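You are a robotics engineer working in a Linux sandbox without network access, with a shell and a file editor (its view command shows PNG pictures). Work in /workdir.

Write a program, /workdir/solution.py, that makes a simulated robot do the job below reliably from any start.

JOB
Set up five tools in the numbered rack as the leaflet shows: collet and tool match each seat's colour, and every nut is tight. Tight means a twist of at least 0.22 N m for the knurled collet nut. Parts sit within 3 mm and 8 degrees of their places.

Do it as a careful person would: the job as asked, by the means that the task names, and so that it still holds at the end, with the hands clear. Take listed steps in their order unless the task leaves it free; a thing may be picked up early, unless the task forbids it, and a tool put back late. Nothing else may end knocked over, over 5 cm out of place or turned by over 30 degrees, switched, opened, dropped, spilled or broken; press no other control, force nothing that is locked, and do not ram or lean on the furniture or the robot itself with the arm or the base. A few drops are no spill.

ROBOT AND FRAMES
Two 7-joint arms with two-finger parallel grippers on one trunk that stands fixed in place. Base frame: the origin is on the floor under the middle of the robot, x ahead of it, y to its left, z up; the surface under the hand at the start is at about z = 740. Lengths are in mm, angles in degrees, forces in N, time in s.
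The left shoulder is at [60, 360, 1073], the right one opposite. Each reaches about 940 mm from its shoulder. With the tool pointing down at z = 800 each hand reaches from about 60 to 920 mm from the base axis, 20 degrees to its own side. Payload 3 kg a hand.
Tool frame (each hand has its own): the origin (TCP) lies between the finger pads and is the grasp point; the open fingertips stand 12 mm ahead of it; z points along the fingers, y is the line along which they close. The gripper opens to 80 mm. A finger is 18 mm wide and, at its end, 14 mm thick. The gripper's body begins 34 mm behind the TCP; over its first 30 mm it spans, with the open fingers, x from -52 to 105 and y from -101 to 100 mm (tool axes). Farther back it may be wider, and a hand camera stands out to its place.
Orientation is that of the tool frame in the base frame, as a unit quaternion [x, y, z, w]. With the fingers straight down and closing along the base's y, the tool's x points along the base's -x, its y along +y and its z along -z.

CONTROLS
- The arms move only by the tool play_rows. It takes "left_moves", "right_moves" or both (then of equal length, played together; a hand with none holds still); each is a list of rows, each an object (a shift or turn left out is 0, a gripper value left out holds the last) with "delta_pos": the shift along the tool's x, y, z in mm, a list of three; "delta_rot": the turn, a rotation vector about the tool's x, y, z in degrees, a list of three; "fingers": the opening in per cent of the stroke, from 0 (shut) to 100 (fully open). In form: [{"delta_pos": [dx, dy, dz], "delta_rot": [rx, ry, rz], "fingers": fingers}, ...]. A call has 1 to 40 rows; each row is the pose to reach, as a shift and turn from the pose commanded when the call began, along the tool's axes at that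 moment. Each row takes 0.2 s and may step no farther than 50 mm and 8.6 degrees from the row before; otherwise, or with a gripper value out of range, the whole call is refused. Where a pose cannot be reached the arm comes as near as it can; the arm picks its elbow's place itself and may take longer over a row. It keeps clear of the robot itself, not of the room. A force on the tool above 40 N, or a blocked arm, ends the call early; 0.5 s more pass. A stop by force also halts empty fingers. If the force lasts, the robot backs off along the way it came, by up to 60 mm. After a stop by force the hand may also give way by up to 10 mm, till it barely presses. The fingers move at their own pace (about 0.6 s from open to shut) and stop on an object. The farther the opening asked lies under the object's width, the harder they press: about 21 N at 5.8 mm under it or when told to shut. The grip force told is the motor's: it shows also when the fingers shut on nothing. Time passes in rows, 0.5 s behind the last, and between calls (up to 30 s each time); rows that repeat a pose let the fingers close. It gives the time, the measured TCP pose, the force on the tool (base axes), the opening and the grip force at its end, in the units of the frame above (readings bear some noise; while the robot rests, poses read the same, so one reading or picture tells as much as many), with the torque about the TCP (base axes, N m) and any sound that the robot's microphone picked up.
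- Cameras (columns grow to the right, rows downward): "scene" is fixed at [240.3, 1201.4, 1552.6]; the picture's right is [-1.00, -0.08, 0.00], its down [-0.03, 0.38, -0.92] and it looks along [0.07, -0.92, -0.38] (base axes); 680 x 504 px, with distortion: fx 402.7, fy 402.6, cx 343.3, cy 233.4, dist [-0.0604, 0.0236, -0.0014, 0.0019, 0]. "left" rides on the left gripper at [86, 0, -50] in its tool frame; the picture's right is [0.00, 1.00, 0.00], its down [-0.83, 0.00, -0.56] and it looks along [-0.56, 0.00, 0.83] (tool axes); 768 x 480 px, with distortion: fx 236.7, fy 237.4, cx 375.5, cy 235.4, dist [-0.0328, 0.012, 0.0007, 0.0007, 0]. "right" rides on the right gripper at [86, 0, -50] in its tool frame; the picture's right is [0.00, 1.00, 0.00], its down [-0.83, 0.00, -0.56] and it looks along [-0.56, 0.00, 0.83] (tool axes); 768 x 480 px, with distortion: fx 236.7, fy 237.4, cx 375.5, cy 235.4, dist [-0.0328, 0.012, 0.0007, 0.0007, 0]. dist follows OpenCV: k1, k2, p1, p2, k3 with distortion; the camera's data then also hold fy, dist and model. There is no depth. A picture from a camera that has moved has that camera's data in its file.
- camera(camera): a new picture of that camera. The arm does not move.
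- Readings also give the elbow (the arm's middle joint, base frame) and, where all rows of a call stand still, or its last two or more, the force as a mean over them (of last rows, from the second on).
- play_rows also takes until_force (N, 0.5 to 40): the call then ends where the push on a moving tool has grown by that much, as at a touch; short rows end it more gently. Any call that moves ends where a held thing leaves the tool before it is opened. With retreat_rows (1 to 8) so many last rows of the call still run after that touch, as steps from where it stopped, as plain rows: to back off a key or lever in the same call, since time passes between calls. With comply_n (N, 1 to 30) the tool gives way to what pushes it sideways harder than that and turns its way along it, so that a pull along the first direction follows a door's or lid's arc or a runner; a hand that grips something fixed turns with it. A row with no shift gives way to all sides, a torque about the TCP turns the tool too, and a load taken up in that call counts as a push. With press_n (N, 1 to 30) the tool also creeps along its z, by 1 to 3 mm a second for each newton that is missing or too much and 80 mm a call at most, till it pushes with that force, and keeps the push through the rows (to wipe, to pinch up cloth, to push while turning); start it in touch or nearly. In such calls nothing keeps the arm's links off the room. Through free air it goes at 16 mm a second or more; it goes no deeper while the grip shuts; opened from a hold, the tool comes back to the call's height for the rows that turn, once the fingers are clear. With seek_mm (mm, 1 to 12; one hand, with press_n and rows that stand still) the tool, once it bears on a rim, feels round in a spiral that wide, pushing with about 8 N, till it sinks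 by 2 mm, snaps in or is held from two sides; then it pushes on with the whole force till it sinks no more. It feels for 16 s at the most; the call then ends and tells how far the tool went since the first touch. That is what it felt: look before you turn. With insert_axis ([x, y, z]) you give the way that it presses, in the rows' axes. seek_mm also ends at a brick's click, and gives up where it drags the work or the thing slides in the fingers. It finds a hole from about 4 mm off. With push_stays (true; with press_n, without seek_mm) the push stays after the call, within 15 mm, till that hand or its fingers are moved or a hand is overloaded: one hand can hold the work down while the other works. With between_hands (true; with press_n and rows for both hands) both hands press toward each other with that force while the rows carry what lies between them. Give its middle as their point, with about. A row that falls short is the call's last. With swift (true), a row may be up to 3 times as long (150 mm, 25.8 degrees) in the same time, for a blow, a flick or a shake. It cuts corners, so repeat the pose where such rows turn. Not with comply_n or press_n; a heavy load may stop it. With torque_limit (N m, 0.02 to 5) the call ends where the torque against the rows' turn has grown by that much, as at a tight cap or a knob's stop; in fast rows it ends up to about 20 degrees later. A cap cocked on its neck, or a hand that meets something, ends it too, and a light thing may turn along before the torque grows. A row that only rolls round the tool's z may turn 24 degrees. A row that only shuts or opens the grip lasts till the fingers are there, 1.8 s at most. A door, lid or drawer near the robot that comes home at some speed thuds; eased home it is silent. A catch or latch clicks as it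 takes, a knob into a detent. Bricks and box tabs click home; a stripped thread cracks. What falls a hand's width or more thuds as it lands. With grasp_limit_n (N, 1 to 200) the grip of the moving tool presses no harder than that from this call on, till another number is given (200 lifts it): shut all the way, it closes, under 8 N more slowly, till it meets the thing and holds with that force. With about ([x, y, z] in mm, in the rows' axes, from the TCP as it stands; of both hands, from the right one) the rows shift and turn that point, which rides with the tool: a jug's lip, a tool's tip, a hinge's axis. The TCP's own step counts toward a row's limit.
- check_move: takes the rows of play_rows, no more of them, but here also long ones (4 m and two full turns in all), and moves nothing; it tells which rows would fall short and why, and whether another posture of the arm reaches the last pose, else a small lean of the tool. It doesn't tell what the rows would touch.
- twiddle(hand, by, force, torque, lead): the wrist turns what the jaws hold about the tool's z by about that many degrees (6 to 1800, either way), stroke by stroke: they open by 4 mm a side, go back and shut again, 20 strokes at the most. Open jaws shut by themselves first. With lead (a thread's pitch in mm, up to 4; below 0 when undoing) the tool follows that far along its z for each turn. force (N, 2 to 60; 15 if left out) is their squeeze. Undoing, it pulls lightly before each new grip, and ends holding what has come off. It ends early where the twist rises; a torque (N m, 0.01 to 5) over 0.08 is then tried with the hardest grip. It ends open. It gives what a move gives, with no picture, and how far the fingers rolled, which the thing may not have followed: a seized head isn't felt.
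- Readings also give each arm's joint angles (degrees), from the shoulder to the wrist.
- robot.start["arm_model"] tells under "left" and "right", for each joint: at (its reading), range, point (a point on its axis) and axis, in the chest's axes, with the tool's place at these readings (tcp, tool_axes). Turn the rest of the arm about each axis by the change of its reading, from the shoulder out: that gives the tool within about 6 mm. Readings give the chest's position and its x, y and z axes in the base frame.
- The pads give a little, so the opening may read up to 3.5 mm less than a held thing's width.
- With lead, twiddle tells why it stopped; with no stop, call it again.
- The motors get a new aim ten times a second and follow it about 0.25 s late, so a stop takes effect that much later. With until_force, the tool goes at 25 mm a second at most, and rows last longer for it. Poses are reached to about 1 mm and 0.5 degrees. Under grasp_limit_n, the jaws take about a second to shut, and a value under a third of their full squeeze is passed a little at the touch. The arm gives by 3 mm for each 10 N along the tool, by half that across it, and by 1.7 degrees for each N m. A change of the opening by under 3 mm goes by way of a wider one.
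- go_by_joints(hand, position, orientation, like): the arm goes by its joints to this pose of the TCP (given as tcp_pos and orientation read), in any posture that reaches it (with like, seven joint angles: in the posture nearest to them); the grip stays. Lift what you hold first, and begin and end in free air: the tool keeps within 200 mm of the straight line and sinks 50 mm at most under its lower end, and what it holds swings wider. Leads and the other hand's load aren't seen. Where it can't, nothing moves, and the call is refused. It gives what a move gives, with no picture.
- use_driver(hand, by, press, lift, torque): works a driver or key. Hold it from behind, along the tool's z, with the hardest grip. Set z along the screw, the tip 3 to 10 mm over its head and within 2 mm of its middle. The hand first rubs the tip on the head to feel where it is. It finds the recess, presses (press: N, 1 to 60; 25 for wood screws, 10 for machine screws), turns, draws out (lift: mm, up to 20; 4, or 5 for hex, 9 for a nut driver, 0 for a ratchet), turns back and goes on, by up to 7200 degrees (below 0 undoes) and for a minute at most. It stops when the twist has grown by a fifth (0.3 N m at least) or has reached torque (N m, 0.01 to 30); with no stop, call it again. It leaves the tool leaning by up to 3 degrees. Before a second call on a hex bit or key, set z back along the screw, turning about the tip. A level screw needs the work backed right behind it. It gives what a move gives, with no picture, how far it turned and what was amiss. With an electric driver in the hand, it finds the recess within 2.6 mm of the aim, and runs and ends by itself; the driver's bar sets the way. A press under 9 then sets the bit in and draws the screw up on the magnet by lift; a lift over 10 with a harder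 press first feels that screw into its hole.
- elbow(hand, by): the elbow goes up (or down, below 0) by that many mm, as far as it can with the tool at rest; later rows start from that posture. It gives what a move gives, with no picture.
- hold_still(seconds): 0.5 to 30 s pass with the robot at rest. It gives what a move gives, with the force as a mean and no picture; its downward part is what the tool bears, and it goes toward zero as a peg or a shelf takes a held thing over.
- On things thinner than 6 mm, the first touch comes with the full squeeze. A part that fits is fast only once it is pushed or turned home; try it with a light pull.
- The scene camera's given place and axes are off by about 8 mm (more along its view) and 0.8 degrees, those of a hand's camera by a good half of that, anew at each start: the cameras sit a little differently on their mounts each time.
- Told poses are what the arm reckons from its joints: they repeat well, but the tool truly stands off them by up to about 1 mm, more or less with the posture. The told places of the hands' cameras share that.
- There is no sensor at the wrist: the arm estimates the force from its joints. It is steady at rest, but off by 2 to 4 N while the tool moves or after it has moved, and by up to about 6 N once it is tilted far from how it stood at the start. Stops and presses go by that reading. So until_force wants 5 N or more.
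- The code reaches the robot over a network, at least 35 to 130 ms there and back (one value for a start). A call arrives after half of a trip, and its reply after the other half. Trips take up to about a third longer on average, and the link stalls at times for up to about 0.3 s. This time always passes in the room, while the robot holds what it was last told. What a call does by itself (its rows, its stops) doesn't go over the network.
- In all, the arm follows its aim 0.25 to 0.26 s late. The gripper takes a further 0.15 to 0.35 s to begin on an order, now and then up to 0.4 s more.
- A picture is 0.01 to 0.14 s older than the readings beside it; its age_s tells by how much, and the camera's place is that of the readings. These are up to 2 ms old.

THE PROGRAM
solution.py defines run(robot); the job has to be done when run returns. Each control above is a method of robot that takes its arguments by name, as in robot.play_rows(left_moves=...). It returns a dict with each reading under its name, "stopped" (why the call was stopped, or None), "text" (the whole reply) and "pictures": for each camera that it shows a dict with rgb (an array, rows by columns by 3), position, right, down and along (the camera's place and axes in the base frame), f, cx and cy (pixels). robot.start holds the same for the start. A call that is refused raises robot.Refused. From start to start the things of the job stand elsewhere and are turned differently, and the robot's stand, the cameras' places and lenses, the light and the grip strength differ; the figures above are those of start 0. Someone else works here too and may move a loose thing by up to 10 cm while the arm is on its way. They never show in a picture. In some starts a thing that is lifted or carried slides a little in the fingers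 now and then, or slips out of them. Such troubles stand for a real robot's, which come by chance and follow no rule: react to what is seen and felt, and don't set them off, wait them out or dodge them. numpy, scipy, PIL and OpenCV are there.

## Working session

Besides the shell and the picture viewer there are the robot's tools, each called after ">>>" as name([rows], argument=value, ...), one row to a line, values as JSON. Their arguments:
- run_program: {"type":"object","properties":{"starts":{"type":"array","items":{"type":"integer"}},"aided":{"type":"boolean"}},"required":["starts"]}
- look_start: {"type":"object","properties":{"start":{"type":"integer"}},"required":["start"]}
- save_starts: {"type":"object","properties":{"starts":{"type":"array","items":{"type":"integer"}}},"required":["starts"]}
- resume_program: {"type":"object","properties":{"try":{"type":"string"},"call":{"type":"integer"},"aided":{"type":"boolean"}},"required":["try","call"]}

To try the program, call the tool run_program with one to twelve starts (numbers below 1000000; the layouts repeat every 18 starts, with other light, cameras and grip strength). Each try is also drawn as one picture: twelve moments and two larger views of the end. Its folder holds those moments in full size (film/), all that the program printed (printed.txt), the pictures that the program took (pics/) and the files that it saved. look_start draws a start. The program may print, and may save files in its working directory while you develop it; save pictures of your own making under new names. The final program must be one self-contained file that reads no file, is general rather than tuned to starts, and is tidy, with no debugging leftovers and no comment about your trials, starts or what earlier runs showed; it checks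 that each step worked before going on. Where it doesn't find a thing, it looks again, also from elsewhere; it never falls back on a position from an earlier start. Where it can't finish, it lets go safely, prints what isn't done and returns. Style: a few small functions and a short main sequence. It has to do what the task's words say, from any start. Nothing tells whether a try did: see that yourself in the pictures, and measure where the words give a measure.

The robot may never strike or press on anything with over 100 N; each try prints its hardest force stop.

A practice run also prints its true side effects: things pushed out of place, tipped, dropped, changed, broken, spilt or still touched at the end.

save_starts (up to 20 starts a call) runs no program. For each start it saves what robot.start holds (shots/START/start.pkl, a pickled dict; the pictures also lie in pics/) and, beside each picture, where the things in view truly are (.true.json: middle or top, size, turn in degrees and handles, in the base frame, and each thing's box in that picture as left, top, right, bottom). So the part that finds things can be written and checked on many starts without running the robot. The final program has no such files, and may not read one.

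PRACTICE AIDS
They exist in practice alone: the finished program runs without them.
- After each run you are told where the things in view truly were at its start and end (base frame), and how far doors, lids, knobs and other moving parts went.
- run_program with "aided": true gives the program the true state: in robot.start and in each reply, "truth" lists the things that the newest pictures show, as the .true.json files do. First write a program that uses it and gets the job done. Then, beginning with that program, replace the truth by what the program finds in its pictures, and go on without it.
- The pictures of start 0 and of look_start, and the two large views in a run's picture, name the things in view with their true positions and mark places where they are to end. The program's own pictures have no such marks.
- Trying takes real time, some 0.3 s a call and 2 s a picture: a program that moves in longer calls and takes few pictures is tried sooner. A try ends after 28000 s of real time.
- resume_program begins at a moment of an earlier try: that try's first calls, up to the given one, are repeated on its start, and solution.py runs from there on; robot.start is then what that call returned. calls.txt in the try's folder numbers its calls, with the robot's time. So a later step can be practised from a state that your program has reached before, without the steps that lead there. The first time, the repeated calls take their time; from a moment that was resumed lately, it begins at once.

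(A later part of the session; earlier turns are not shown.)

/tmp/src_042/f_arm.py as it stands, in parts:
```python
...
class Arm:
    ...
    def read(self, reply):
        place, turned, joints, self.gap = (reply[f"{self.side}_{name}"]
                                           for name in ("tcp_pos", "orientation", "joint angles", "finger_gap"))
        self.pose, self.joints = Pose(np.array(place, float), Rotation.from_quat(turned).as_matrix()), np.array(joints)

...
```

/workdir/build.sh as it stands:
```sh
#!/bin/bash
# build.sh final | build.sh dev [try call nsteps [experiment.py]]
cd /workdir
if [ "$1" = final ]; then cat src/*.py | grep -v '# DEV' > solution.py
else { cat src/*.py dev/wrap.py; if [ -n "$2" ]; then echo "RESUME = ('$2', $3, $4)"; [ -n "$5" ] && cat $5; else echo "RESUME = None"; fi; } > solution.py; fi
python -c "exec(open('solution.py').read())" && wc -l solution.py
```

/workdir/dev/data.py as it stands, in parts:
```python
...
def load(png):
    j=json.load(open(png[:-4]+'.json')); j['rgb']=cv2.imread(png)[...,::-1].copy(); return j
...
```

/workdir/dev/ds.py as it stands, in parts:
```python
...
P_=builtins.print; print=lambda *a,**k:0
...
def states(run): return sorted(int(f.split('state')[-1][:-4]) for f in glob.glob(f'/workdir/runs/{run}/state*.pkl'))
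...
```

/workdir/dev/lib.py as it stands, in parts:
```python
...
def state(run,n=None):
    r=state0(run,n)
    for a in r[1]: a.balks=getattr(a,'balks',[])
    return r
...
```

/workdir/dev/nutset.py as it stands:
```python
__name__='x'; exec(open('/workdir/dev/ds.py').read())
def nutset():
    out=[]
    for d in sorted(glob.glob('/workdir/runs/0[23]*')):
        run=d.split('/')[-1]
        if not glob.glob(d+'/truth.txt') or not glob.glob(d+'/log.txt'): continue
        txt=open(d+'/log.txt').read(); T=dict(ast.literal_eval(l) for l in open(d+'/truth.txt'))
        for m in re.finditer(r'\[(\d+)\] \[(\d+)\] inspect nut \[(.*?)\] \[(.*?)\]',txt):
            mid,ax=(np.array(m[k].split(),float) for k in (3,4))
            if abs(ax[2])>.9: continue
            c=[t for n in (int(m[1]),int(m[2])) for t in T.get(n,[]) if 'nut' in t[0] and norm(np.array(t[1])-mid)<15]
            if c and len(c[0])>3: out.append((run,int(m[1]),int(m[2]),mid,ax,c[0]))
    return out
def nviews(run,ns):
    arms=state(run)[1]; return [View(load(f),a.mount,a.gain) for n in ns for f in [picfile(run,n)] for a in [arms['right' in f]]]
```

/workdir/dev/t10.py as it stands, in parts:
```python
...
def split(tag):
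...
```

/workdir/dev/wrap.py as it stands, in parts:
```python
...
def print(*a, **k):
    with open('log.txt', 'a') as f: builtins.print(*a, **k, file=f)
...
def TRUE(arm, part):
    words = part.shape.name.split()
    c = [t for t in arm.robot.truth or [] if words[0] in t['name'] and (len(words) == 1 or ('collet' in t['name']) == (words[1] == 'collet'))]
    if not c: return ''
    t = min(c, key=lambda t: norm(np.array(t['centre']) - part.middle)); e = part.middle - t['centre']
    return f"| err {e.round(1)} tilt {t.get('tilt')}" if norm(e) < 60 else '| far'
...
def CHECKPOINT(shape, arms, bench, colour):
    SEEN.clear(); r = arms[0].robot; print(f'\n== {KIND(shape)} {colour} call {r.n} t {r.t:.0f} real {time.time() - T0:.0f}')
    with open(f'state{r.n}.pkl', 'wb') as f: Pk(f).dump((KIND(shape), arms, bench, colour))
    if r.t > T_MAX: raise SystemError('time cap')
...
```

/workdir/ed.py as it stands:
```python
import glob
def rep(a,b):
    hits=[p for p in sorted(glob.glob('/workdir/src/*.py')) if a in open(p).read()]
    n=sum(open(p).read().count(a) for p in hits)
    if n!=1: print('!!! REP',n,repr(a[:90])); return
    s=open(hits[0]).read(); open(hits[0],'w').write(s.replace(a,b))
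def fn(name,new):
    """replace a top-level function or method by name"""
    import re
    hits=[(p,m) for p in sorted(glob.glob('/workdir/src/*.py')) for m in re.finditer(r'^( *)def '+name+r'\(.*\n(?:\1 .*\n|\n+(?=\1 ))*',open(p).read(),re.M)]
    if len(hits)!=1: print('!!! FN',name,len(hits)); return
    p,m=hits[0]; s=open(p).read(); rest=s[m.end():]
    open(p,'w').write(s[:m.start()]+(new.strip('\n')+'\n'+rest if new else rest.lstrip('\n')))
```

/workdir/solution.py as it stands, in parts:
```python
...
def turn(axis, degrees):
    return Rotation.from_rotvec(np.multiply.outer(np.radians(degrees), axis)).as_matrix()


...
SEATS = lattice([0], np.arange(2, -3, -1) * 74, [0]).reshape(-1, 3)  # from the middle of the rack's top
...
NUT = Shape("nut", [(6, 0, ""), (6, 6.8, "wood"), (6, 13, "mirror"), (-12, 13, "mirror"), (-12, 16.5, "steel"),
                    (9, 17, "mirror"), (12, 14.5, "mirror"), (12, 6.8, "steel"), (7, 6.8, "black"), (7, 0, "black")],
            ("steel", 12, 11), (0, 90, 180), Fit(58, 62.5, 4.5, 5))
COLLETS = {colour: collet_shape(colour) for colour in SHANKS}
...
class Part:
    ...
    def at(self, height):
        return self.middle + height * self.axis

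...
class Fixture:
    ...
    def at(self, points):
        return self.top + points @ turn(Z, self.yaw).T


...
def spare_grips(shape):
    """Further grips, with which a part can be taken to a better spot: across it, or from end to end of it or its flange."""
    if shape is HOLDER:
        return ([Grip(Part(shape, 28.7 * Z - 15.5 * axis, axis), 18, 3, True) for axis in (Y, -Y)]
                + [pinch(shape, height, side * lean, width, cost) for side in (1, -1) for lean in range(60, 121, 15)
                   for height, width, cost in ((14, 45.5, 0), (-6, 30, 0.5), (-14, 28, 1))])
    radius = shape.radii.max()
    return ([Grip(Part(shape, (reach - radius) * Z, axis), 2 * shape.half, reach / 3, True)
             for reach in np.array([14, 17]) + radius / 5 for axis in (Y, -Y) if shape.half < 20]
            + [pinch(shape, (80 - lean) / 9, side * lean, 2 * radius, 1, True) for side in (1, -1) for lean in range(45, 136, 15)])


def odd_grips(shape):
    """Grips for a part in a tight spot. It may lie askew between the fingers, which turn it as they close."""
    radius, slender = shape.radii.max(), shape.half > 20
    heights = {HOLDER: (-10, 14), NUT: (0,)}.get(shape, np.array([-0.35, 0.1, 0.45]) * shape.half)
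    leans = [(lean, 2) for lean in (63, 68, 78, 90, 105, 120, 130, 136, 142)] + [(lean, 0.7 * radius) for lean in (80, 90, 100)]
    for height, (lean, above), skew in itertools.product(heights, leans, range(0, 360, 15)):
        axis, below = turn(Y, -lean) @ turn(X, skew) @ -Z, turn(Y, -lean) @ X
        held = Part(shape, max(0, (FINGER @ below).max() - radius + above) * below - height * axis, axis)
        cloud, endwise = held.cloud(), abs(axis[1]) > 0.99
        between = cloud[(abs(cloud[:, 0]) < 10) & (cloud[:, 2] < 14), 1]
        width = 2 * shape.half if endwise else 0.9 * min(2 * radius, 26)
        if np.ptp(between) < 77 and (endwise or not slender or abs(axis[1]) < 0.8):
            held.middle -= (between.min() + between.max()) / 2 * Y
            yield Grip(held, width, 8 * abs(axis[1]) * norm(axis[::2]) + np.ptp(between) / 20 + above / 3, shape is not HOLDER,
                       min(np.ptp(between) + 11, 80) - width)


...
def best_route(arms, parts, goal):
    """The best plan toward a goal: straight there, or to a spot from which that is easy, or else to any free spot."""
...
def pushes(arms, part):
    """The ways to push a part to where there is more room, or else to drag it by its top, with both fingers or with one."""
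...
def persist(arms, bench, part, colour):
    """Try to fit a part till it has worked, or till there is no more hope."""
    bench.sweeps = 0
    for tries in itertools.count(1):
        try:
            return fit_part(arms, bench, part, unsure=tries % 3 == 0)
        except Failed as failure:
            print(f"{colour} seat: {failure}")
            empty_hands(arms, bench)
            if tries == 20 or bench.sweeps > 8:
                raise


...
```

>>> run_program(starts=[130,131,132,133,134,135])

```text
start 130: the program ran to its end; ended at 2443 s after 1349 calls; force stops 0; side effects: tl holder4 on the floor; picture: runs/044_start130/film.png
truly, at the start (base frame, mm): tool holder middle [782.0, 487.0, 760.0], turned 37.0 degrees; red collet middle [364.0, -312.0, 756.0], turned -102.0 degrees; red banded ball mill middle [655.0, -251.0, 781.0], turned -90.0 degrees; tool holder middle [718.0, 202.0, 762.0], turned 155.0 degrees; yellow collet middle [665.0, -73.0, 756.0], turned -164.0 degrees; yellow banded spot drill middle [607.0, -251.0, 781.0], turned -90.0 degrees; tool holder middle [640.0, 464.0, 762.0], turned -174.0 degrees; green collet middle [645.0, -365.0, 756.0], turned 142.0 degrees; green banded chamfer mill middle [703.0, -251.0, 781.0], turned -90.0 degrees; tool holder middle [688.0, 90.0, 762.0], turned 15.0 degrees; blue collet middle [758.0, -332.0, 756.0], turned 19.0 degrees; blue banded twist drill middle [751.0, -251.0, 781.0], turned -90.0 degrees; tool holder middle [395.0, 276.0, 762.0], turned -159.0 degrees; white collet middle [479.0, 17.0, 756.0], turned 94.0 degrees; white banded end mill middle [559.0, -251.0, 781.0], turned -90.0 degrees; knurled collet nut middle [864.0, -206.0, 752.0], turned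 -165.0 degrees
truly, at the end (base frame, mm): tool holder middle [580.0, -24.0, 807.0], turned -90.0 degrees; red collet middle [364.0, -312.0, 756.0], turned -102.0 degrees; red banded ball mill middle [655.0, -251.0, 781.0], turned -90.0 degrees; tool holder middle [580.0, 50.0, 807.0], turned -90.0 degrees; yellow collet middle [665.0, -73.0, 756.0], turned -164.0 degrees; yellow banded spot drill middle [607.0, -251.0, 781.0], turned -90.0 degrees; tool holder middle [580.0, 124.0, 807.0], turned -90.0 degrees; green collet middle [645.0, -365.0, 756.0], turned 142.0 degrees; green banded chamfer mill middle [703.0, -251.0, 781.0], turned -90.0 degrees; tool holder middle [581.0, -98.0, 807.0], turned 90.0 degrees; blue collet middle [758.0, -332.0, 756.0], turned 19.0 degrees; blue banded twist drill middle [751.0, -251.0, 781.0], turned -90.0 degrees; tool holder middle [25.0, -334.0, 21.0], turned -41.0 degrees; white collet middle [479.0, 17.0, 756.0], turned 94.0 degrees; white banded end mill middle [559.0, -251.0, 781.0], turned -90.0 degrees; knurled collet nut middle [864.0, -206.0, 752.0], turned -165.0 degrees
white seat: the holder slipped out of the fingers
green seat: the holder slipped out of the fingers
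green seat: the holder slipped out of the fingers
red seat: the holder is not where it was seen
red seat: the holder is not where it was seen
red seat: the holder is not where it was seen
red seat: the holder is not where it was seen
red seat: the holder is not where it was seen
red seat: the holder is not where it was seen
red seat: the holder is not where it was seen
red seat: the holder is not where it was seen
red seat: the holder is not where it was seen
Not done: the holder is not where it was seen. Still to fit: 1 x holder, 5 x nut, 1 x red collet, 1 x yellow collet, 1 x green collet, 1 x blue collet, 1 x white collet, 1 x red tool, 1 x yellow tool, 1 x green tool, 1 x blue tool, 1 x white tool

start 131: the program ran to its end; ended at 5170 s after 2406 calls; force stops 0; side effects: tl nut2 is still touched; picture: runs/044_start131/film.png
truly, at the start (base frame, mm): tool holder middle [432.0, 207.0, 760.0], turned -93.0 degrees; red collet middle [812.0, -227.0, 756.0], turned 29.0 degrees; red banded ball mill middle [705.0, -351.0, 781.0], turned -90.0 degrees; tool holder middle [658.0, 383.0, 762.0], turned 28.0 degrees; yellow collet middle [513.0, -449.0, 756.0], turned -95.0 degrees; yellow banded spot drill middle [657.0, -351.0, 781.0], turned -90.0 degrees; tool holder middle [769.0, 116.0, 762.0], turned -129.0 degrees; green collet middle [719.0, -12.0, 756.0], turned -14.0 degrees; green banded chamfer mill middle [753.0, -351.0, 781.0], turned -90.0 degrees; tool holder middle [789.0, -88.0, 762.0], turned -158.0 degrees; blue collet middle [774.0, -180.0, 756.0], turned -10.0 degrees; blue banded twist drill middle [801.0, -351.0, 781.0], turned -90.0 degrees; tool holder middle [858.0, 266.0, 762.0], turned -69.0 degrees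; white collet middle [727.0, -164.0, 756.0], turned -43.0 degrees; white banded end mill middle [609.0, -351.0, 781.0], turned -90.0 degrees; knurled collet nut middle [635.0, -429.0, 752.0], turned -116.0 degrees
truly, at the end (base frame, mm): tool holder middle [630.0, -197.0, 807.0], turned -91.0 degrees; red collet middle [630.0, 98.0, 862.0], turned 30.0 degrees; tool holder middle [630.0, 24.0, 807.0], turned 88.0 degrees; yellow banded spot drill middle [630.0, 24.0, 883.0], turned -86.0 degrees; tool holder middle [630.0, -50.0, 807.0], turned -92.0 degrees; green banded chamfer mill middle [630.0, -49.0, 883.0], turned -82.0 degrees; tool holder middle [630.0, -124.0, 807.0], turned -90.0 degrees; blue banded twist drill middle [630.0, -123.0, 883.0], turned -98.0 degrees; tool holder middle [630.0, 98.0, 807.0], turned -90.0 degrees; white banded end mill middle [630.0, -197.0, 883.0], turned -93.0 degrees; knurled collet nut middle [630.0, -197.0, 870.0], turned -131.0 degrees; knurled collet nut middle [630.0, -124.0, 870.0], turned 135.0 degrees; knurled collet nut middle [300.0, 660.0, 1045.0], turned -13.0 degrees; knurled collet nut middle [630.0, 24.0, 870.0], turned 83.0 degrees; knurled collet nut middle [630.0, -50.0, 870.0], turned 105.0 degrees; wire guide middle [605.0, 590.0, 761.0], turned -90.0 degrees
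blue seat: the holder slipped out of the fingers
white seat: the nut slipped out of the fingers
green seat: the nut slipped out of the fingers
yellow seat: the nut slipped out of the fingers
yellow seat: the nut slipped out of the fingers
yellow seat: the nut slipped out of the fingers
yellow seat: the fingers did not get hold of the nut
red seat: no nut could be picked up
red seat: the nut is not where it was seen
red seat: no nut could be picked up
red seat: the nut is not where it was seen
red seat: the fingers did not get hold of the nut
red seat: no nut could be picked up
Not done: no nut could be picked up. Still to fit: 1 x nut

start 132: the program ran to its end; ended at 1747 s after 821 calls; force stops 1, the hardest at 40 N; side effects: none; picture: runs/044_start132/film.png
truly, at the start (base frame, mm): tool holder middle [773.0, 189.0, 760.0], turned 104.0 degrees; red collet middle [663.0, -322.0, 756.0], turned -51.0 degrees; red banded ball mill middle [705.0, -201.0, 781.0], turned -90.0 degrees; tool holder middle [743.0, 299.0, 762.0], turned 172.0 degrees; yellow collet middle [555.0, -83.0, 756.0], turned 4.0 degrees; yellow banded spot drill middle [657.0, -201.0, 781.0], turned -90.0 degrees; tool holder middle [545.0, 307.0, 762.0], turned 12.0 degrees; green collet middle [700.0, 10.0, 756.0], turned -41.0 degrees; green banded chamfer mill middle [753.0, -201.0, 781.0], turned -90.0 degrees; tool holder middle [790.0, 106.0, 762.0], turned -143.0 degrees; blue collet middle [542.0, -286.0, 756.0], turned 135.0 degrees; blue banded twist drill middle [801.0, -201.0, 781.0], turned -90.0 degrees; tool holder middle [886.0, 337.0, 761.0], turned -120.0 degrees; white collet middle [577.0, -404.0, 756.0], turned 130.0 degrees; white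 banded end mill middle [609.0, -201.0, 781.0], turned -90.0 degrees; knurled collet nut middle [376.0, -201.0, 752.0], turned 34.0 degrees
truly, at the end (base frame, mm): tool holder middle [630.0, -47.0, 807.0], turned -90.0 degrees; red collet middle [631.0, 247.0, 862.0], turned -40.0 degrees; red banded ball mill middle [631.0, 248.0, 883.0], turned -77.0 degrees; tool holder middle [630.0, 100.0, 807.0], turned 90.0 degrees; yellow collet middle [630.0, 174.0, 862.0], turned -1.0 degrees; yellow banded spot drill middle [630.0, 174.0, 883.0], turned -83.0 degrees; tool holder middle [630.0, 173.0, 807.0], turned 89.0 degrees; green banded chamfer mill middle [630.0, 99.0, 883.0], turned -68.0 degrees; tool holder middle [630.0, 26.0, 807.0], turned -90.0 degrees; blue collet middle [630.0, 26.0, 862.0], turned 135.0 degrees; blue banded twist drill middle [630.0, 26.0, 883.0], turned -99.0 degrees; tool holder middle [630.0, 248.0, 807.0], turned -91.0 degrees; white collet middle [630.0, -48.0, 862.0], turned 124.0 degrees; white banded end mill middle [630.0, -47.0, 883.0], turned -76.0 degrees; knurled collet nut middle [630.0, 100.0, 870.0], turned -12.0 degrees; knurled collet nut middle [630.0, 248.0, 870.0], turned 93.0 degrees
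All five tools are set up.

start 133: the program ran to its end; ended at 1747 s after 798 calls; force stops 2, the hardest at 40 N; side effects: none; picture: runs/044_start133/film.png
truly, at the start (base frame, mm): tool holder middle [810.0, 465.0, 760.0], turned 115.0 degrees; red collet middle [667.0, 56.0, 756.0], turned -82.0 degrees; red banded ball mill middle [655.0, -201.0, 781.0], turned -90.0 degrees; tool holder middle [381.0, 361.0, 762.0], turned -107.0 degrees; yellow collet middle [894.0, -313.0, 756.0], turned -155.0 degrees; yellow banded spot drill middle [607.0, -201.0, 781.0], turned -90.0 degrees; tool holder middle [480.0, 477.0, 762.0], turned -175.0 degrees; green collet middle [653.0, 124.0, 756.0], turned -164.0 degrees; green banded chamfer mill middle [703.0, -201.0, 781.0], turned -90.0 degrees; tool holder middle [448.0, 170.0, 762.0], turned -126.0 degrees; blue collet middle [712.0, -394.0, 756.0], turned -91.0 degrees; blue banded twist drill middle [751.0, -201.0, 781.0], turned -90.0 degrees; tool holder middle [731.0, 191.0, 762.0], turned -100.0 degrees; white collet middle [746.0, -298.0, 756.0], turned 26.0 degrees; white banded end mill middle [559.0, -201.0, 781.0], turned -90.0 degrees; knurled collet nut middle [731.0, -50.0, 752.0], turned 90.0 degrees
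truly, at the end (base frame, mm): tool holder middle [580.0, 26.0, 807.0], turned 90.0 degrees; red collet middle [580.0, 247.0, 862.0], turned -86.0 degrees; red banded ball mill middle [581.0, 247.0, 883.0], turned -100.0 degrees; tool holder middle [580.0, 100.0, 807.0], turned -90.0 degrees; yellow collet middle [580.0, 174.0, 862.0], turned -149.0 degrees; yellow banded spot drill middle [580.0, 174.0, 883.0], turned -83.0 degrees; tool holder middle [580.0, 175.0, 807.0], turned -89.0 degrees; green banded chamfer mill middle [580.0, 100.0, 883.0], turned -81.0 degrees; tool holder middle [580.0, -48.0, 807.0], turned -89.0 degrees; blue collet middle [580.0, 25.0, 862.0], turned -90.0 degrees; blue banded twist drill middle [580.0, 25.0, 883.0], turned -79.0 degrees; tool holder middle [580.0, 248.0, 807.0], turned -90.0 degrees; white collet middle [580.0, -48.0, 862.0], turned 30.0 degrees; white banded end mill middle [580.0, -49.0, 883.0], turned -76.0 degrees; knurled collet nut middle [580.0, 175.0, 870.0], turned 64.0 degrees; knurled collet nut middle [580.0, -48.0, 870.0], turned 35.0 degrees
yellow seat: the nut slipped out of the fingers
All five tools are set up.

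start 134: the program ran to its end; ended at 1773 s after 824 calls; force stops 0; side effects: none; picture: runs/044_start134/film.png
truly, at the start (base frame, mm): tool holder middle [682.0, 339.0, 761.0], turned 100.0 degrees; red collet middle [459.0, 182.0, 756.0], turned 97.0 degrees; red banded ball mill middle [655.0, -151.0, 781.0], turned -90.0 degrees; tool holder middle [462.0, 252.0, 760.0], turned 3.0 degrees; yellow collet middle [635.0, -205.0, 756.0], turned -16.0 degrees; yellow banded spot drill middle [607.0, -151.0, 781.0], turned -90.0 degrees; tool holder middle [855.0, 461.0, 762.0], turned -107.0 degrees; green collet middle [697.0, 229.0, 756.0], turned -93.0 degrees; green banded chamfer mill middle [703.0, -151.0, 781.0], turned -90.0 degrees; tool holder middle [455.0, 376.0, 762.0], turned -1.0 degrees; blue collet middle [382.0, -19.0, 756.0], turned 62.0 degrees; blue banded twist drill middle [751.0, -151.0, 781.0], turned -90.0 degrees; tool holder middle [556.0, 557.0, 762.0], turned 10.0 degrees; white collet middle [485.0, 19.0, 756.0], turned -15.0 degrees; white banded end mill middle [559.0, -151.0, 781.0], turned -90.0 degrees; knurled collet nut middle [730.0, -26.0, 752.0], turned -44.0 degrees
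truly, at the end (base frame, mm): tool holder middle [580.0, 150.0, 807.0], turned -90.0 degrees; red collet middle [580.0, 299.0, 862.0], turned 98.0 degrees; red banded ball mill middle [580.0, 299.0, 883.0], turned -88.0 degrees; tool holder middle [580.0, 2.0, 807.0], turned 90.0 degrees; yellow collet middle [580.0, 225.0, 862.0], turned 11.0 degrees; yellow banded spot drill middle [580.0, 225.0, 883.0], turned -84.0 degrees; tool holder middle [580.0, 76.0, 807.0], turned -90.0 degrees; green banded chamfer mill middle [580.0, 150.0, 883.0], turned -110.0 degrees; tool holder middle [580.0, 224.0, 807.0], turned -91.0 degrees; blue collet middle [580.0, 75.0, 862.0], turned 60.0 degrees; blue banded twist drill middle [579.0, 75.0, 883.0], turned -81.0 degrees; tool holder middle [580.0, 298.0, 807.0], turned -90.0 degrees; white collet middle [580.0, 1.0, 862.0], turned -15.0 degrees; white banded end mill middle [580.0, 1.0, 883.0], turned -84.0 degrees; knurled collet nut middle [580.0, 150.0, 870.0], turned -85.0 degrees; knurled collet nut middle [580.0, 224.0, 870.0], turned 25.0 degrees
All five tools are set up.

start 135: the program ran to its end; ended at 1722 s after 815 calls; force stops 0; side effects: none; picture: runs/044_start135/film.png
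truly, at the start (base frame, mm): tool holder middle [793.0, 496.0, 762.0], turned 63.0 degrees; red collet middle [706.0, -139.0, 756.0], turned -117.0 degrees; red banded ball mill middle [655.0, -251.0, 781.0], turned -90.0 degrees; tool holder middle [463.0, 428.0, 762.0], turned 156.0 degrees; yellow collet middle [483.0, -34.0, 756.0], turned -75.0 degrees; yellow banded spot drill middle [607.0, -251.0, 781.0], turned -90.0 degrees; tool holder middle [670.0, 100.0, 762.0], turned -62.0 degrees; green collet middle [784.0, -253.0, 756.0], turned 94.0 degrees; green banded chamfer mill middle [703.0, -251.0, 781.0], turned -90.0 degrees; tool holder middle [361.0, 261.0, 762.0], turned -77.0 degrees; blue collet middle [357.0, -232.0, 756.0], turned -82.0 degrees; blue banded twist drill middle [751.0, -251.0, 781.0], turned -90.0 degrees; tool holder middle [699.0, 214.0, 762.0], turned 9.0 degrees; white collet middle [725.0, -25.0, 756.0], turned -64.0 degrees; white banded end mill middle [559.0, -251.0, 781.0], turned -90.0 degrees; knurled collet nut middle [725.0, -455.0, 752.0], turned -97.0 degrees
truly, at the end (base frame, mm): tool holder middle [580.0, 125.0, 807.0], turned 91.0 degrees; red collet middle [580.0, 198.0, 862.0], turned -109.0 degrees; red banded ball mill middle [581.0, 197.0, 883.0], turned -95.0 degrees; tool holder middle [580.0, -24.0, 807.0], turned -90.0 degrees; yellow collet middle [580.0, 125.0, 862.0], turned -74.0 degrees; yellow banded spot drill middle [580.0, 125.0, 883.0], turned -137.0 degrees; tool holder middle [580.0, 50.0, 807.0], turned 90.0 degrees; green banded chamfer mill middle [580.0, 49.0, 883.0], turned -91.0 degrees; tool holder middle [580.0, -98.0, 807.0], turned -91.0 degrees; blue collet middle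 [580.0, -25.0, 862.0], turned -85.0 degrees; blue banded twist drill middle [580.0, -25.0, 883.0], turned -87.0 degrees; tool holder middle [580.0, 198.0, 807.0], turned 89.0 degrees; white collet middle [580.0, -99.0, 862.0], turned -61.0 degrees; white banded end mill middle [581.0, -99.0, 883.0], turned -87.0 degrees; knurled collet nut middle [580.0, -98.0, 870.0], turned -121.0 degrees; knurled collet nut middle [580.0, -24.0, 870.0], turned -75.0 degrees
green seat: the holder slipped out of the fingers
All five tools are set up.
```

```bash
cd /workdir; cp solution.py /tmp/final_044.py; rm -rf /tmp/src_044; cp -r src /tmp/src_044
for r in runs/04[34]*; do echo $r cams $(grep -c camera $r/calls.txt) calls $(wc -l < $r/calls.txt) $(stat -c %y $r/pics/000_scene.png | cut -c12-19) $(ls -t $r/pics/*.png | head -1 | xargs stat -c %y | cut -c12-19) $(stat -c %y $r/film.png | cut -c12-19); done
cat > /tmp/l.py <<'EOF'
import glob,json,cv2,numpy as np
def L(run): return sorted((f for f in glob.glob(f'/workdir/runs/{run}/pics/*[tT].png') if '/000_' not in f),key=lambda f:int(f.split('/')[-1].split('_')[0]))
def tile(f,s=.5):
    im=cv2.resize(cv2.imread(f),None,fx=s,fy=s,interpolation=cv2.INTER_AREA); p=json.load(open(f[:-4]+'.json'))['position']; cv2.putText(im,f.split('/')[-1][:-4]+' '+str(np.round(p).astype(int)),(3,14),0,.45,(255,0,255),1); return im
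def grid(ims,c):
    ims=ims+[np.zeros_like(ims[0])]*(-len(ims)%c); return np.vstack([np.hstack(ims[i:i+c]) for i in range(0,len(ims),c)])
if __name__=='__main__':
    fs=[f for f in L('044_start131') if 'left' in f and int(f.split('/')[-1].split('_')[0])>700]
    print(len(fs),[f.split('/')[-1].split('_')[0] for f in fs][:90])
    cv2.imwrite('/workdir/v/a.png',grid([tile(f) for f in fs[:76:4]+fs[-1:]],4))
    fs=L('044_start130'); print([f.split('/')[-1][:-4] for f in fs][22:75])
    cv2.imwrite('/workdir/v/b.png',grid([tile(f) for f in fs[25:45]],4))
EOF
python /tmp/l.py
```

```text
runs/043_start124 cams 130 calls 1395 00:00:00 00:00:00 00:00:00
runs/043_start125 cams 93 calls 775 00:00:00 00:00:00 00:00:00
runs/043_start126 cams 112 calls 816 00:00:00 00:00:00 00:00:00
runs/043_start127 cams 270 calls 1248 00:00:00 00:00:00 00:00:00
runs/043_start128 cams 91 calls 752 00:00:00 00:00:00 00:00:00
runs/043_start129 cams 94 calls 784 00:00:00 00:00:00 00:00:00
runs/044_start130 cams 584 calls 1349 00:00:00 00:00:00 00:00:00
runs/044_start131 cams 814 calls 2406 00:00:00 00:00:00 00:00:00
runs/044_start132 cams 98 calls 821 00:00:00 00:00:00 00:00:00
runs/044_start133 cams 99 calls 798 00:00:00 00:00:00 00:00:00
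runs/044_start134 cams 98 calls 824 00:00:00 00:00:00 00:00:00
runs/044_start135 cams 102 calls 815 00:00:00 00:00:00 00:00:00
181 ['796', '798', '800', '803', '805', '807', '847', '849', '863', '865', '867', '869', '871', '873', '875', '878', '880', '882', '909', '911', '920', '922', '924', '926', '928', '930', '932', '934', '936', '938', '940', '942', '944', '946', '948', '950', '952', '954', '956', '958', '960', '962', '964', '966', '968', '1071', '1073', '1075', '1078', '1080', '1082', '1084', '1110', '1112', '1114', '1116', '1226', '1228', '1230', '1232', '1234', '1236', '1238', '1265', '1267', '1269', '1271', '1283', '1285', '1287', '1289', '1388', '1390', '1392', '1394', '1396', '1398', '1400', '1418', '1420', '1422', '1424', '1453', '1455', '1457', '1459', '1461', '1463', '1492', '1494']
['062_right', '065_right', '067_right', '071_left', '073_left', '088_left', '090_left', '092_left', '094_left', '096_left', '099_left', '103_right', '105_right', '113_right', '115_right', '117_right', '124_right', '139_left', '141_left', '149_left', '152_left', '159_left', '172_left', '174_left', '190_left', '192_left', '210_left', '212_left', '224_left', '226_left', '228_left', '230_left', '232_left', '234_left', '236_left', '238_left', '241_left', '243_left', '245_left', '247_left', '249_left', '251_left', '253_left', '255_left', '258_left', '260_left', '262_left', '264_left', '266_left', '268_left', '270_left', '272_left', '274_left']
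```

View /workdir/v/a.png

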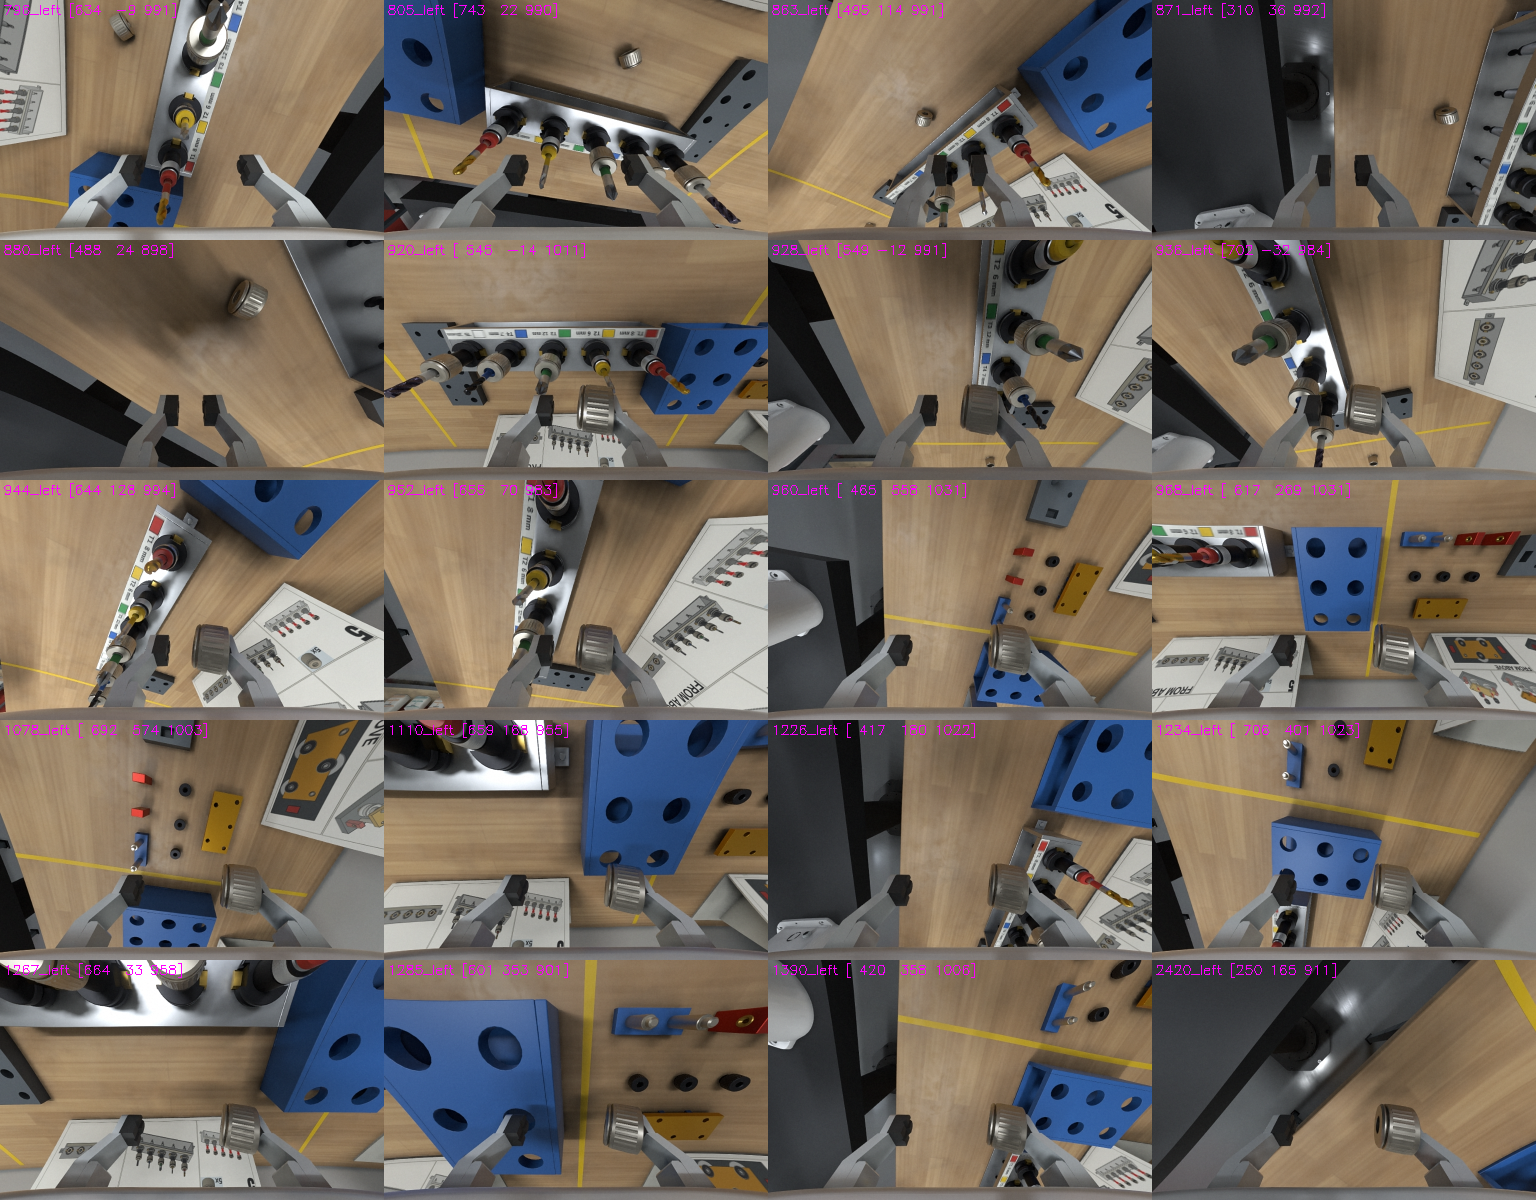

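View /workdir/v/b.png

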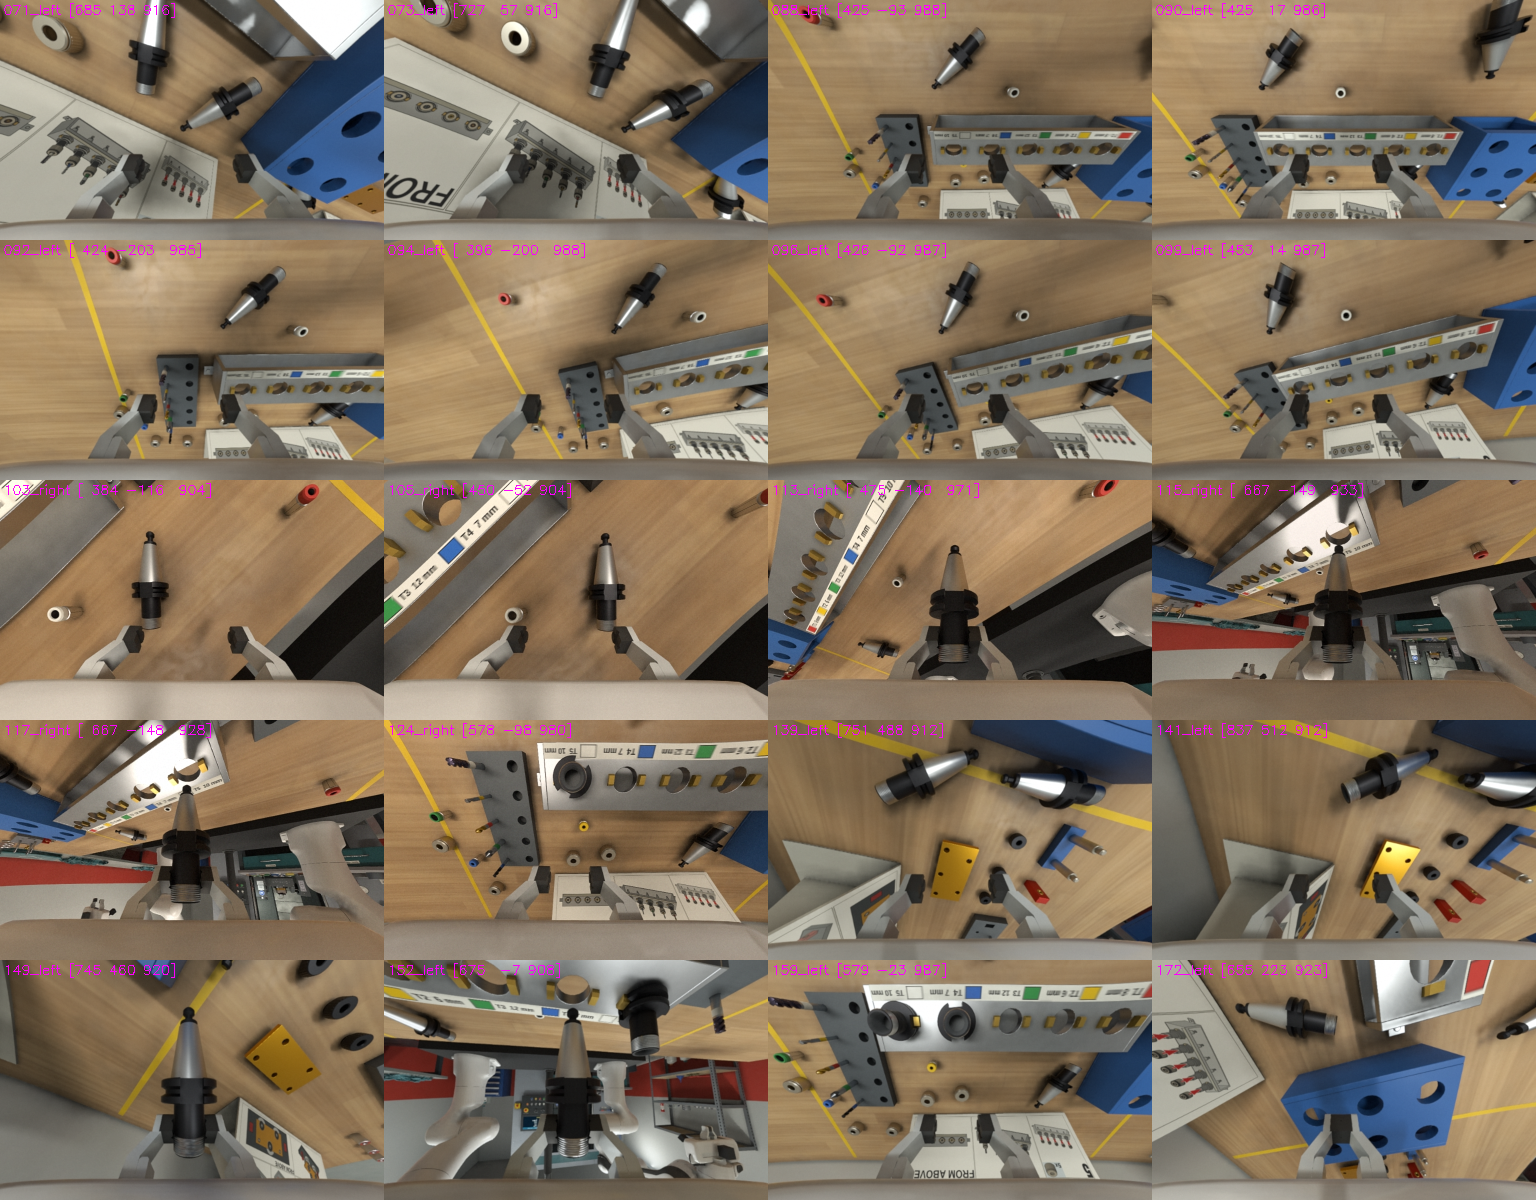

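```bash
cd /workdir; cat > /tmp/l2.py <<'EOF'
__name__='x'; exec(open('/tmp/l.py').read())
n=lambda f:int(f.split('/')[-1].split('_')[0])
a=[f for f in L('044_start131') if 882<=n(f)<=920]; print([f.split('/')[-1] for f in a])
b=[f for f in L('044_start130') if n(f) in (174,190,192,210,212,224)]
cv2.imwrite('/workdir/v/a.png',grid([tile(f) for f in a[:1]+a[-5:]+b],4))
EOF
python /tmp/l2.py
```

```text
['882_left.png', '885_right.png', '887_right.png', '896_right.png', '898_right.png', '900_right.png', '902_right.png', '904_right.png', '906_right.png', '909_left.png', '911_left.png', '920_left.png']
```

View /workdir/v/a.png

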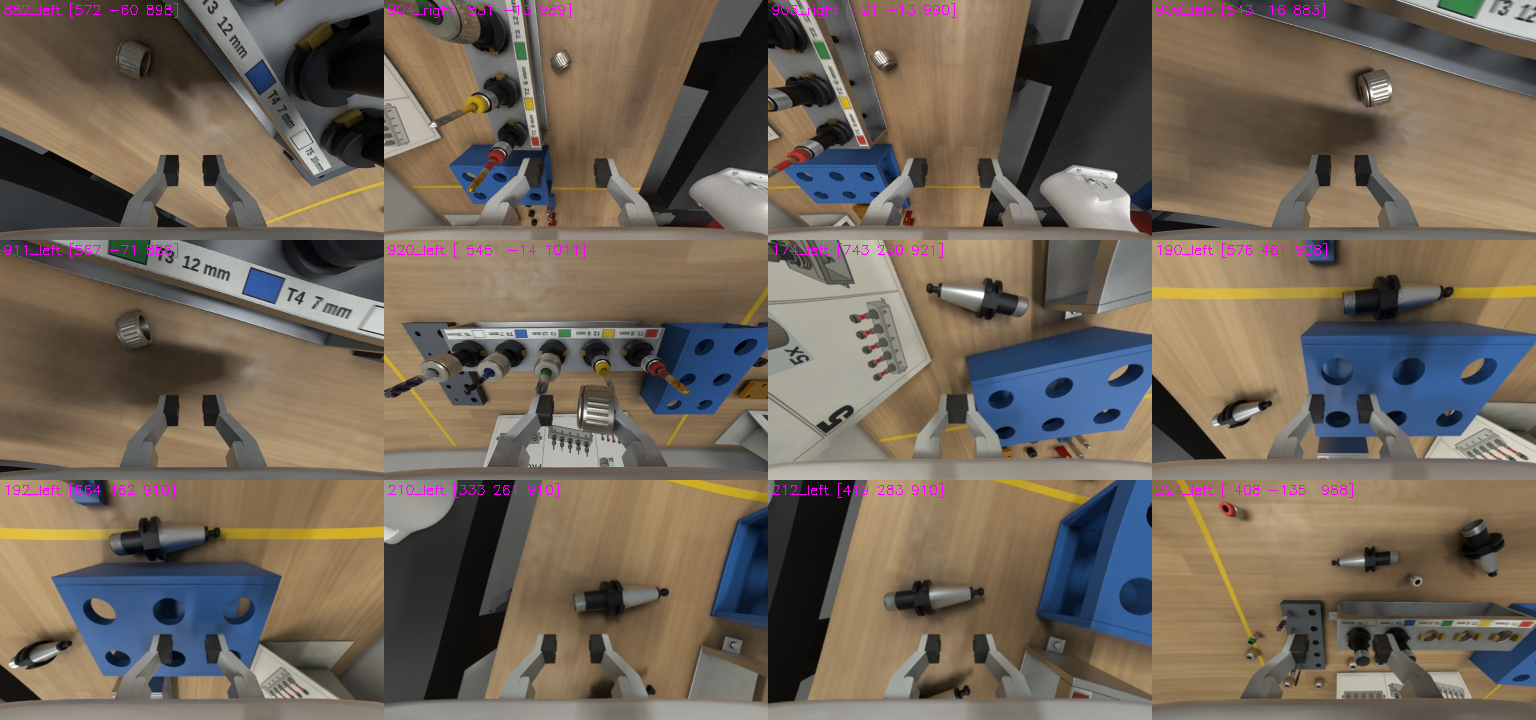

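```bash
cd /workdir; echo endwise; grep -h "take nut .* width 24" runs/0[34]*/log.txt | awk '{print $7, "cost", $13}' | tr '\n' ';'; echo; echo across; grep -h "take nut .* width 34" runs/0[34]*/log.txt | awk '{print $7}' | tr '\n' ' '
```

```text
endwise
23.6 cost 9.0;14.2 cost 7.7;17.4 cost 7.8;
across
33.0 33.0 33.2 32.5 32.5 33.3 32.6 32.9 32.6 23.2 32.8 33.6 33.4 32.8 32.4 
```

```bash
cd /workdir; cat > /tmp/e1.py <<'EOF'
from ed import *
rep('''for axis in (Y, -Y) if shape.half < 20]''','''for axis in (Y, -Y) if shape in COLLETS.values()]''')
rep('''        if np.ptp(between) < 77 and (endwise or not slender or abs(axis[1]) < 0.8):
''','''        by_ends = shape is not NUT and (endwise or not slender)  # a fingertip can get stuck in a nut's open end
        if np.ptp(between) < 77 and (by_ends or abs(axis[1]) < 0.8):
''')
rep('bench.sweeps > 8','bench.sweeps > 4')
EOF
PYTHONPATH=. python /tmp/e1.py; ./build.sh final; diff /tmp/final_044.py solution.py
cat > /tmp/t.py <<'EOF'
exec(open('/workdir/dev/nutset.py').read())
run='040_start106'; _,arms,bench,_=state(run,states(run)[-1]); bench.loose=[]; bench.fumbles=[]
goal=Part(NUT,bench.rack.at(SEATS)[0]+62.5*Z,Z); dx=float(sys.argv[1])
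for yaw in (0,70,180,250):
    p=Part(NUT,np.r_[bench.rack.top[:2]+[dx,20],757],turn(Z,yaw)@X); bench.loose=[p]; t=time.time()
    r=best_route(arms,[p],goal)
    P_(dx,yaw,round(r.cost,1),round(r.grip.width),round(r.grip.held.axis[1],2),goal in r.goals, '' if r.cost<np.inf else min((q.cost for q in pushes(arms,p)),default=None),round(time.time()-t),flush=True)
EOF
(timeout 50 python /tmp/t.py -75 & timeout 50 python /tmp/t.py 80; wait)
```

```text
1726 solution.py
1048c1048
<              for reach in np.array([14, 17]) + radius / 5 for axis in (Y, -Y) if shape.half < 20]
---
>              for reach in np.array([14, 17]) + radius / 5 for axis in (Y, -Y) if shape in COLLETS.values()]
1063c1063,1064
<         if np.ptp(between) < 77 and (endwise or not slender or abs(axis[1]) < 0.8):
---
>         by_ends = shape is not NUT and (endwise or not slender)  # a fingertip can get stuck in a nut's open end
>         if np.ptp(between) < 77 and (by_ends or abs(axis[1]) < 0.8):
1695c1696
<             if tries == 20 or bench.sweeps > 8:
---
>             if tries == 20 or bench.sweeps > 4:
80.0 0 4.9 33 0.0 True  0
-75.0 0 8.6 34 0.0 False  4
80.0 70 11.0 23 0.71 False  4
-75.0 70 15.7 23 0.71 False  4
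-75.0 180 4.8 33 0.0 True  0
80.0 180 13.6 34 0.0 False  4
-75.0 250 12.6 23 0.71 False  4
80.0 250 12.1 23 -0.71 False  4
```

```bash
cd /workdir; grep -h "take nut .* width 23" runs/0[34]*/log.txt | awk '{print "gap",$7,"skew",$11}' | tr '\n' ';'; cp solution.py /tmp/final_045.py; grep -c "DEV\|CHECKPOINT\|TRUE(\|open(" solution.py
```

```text
0
```

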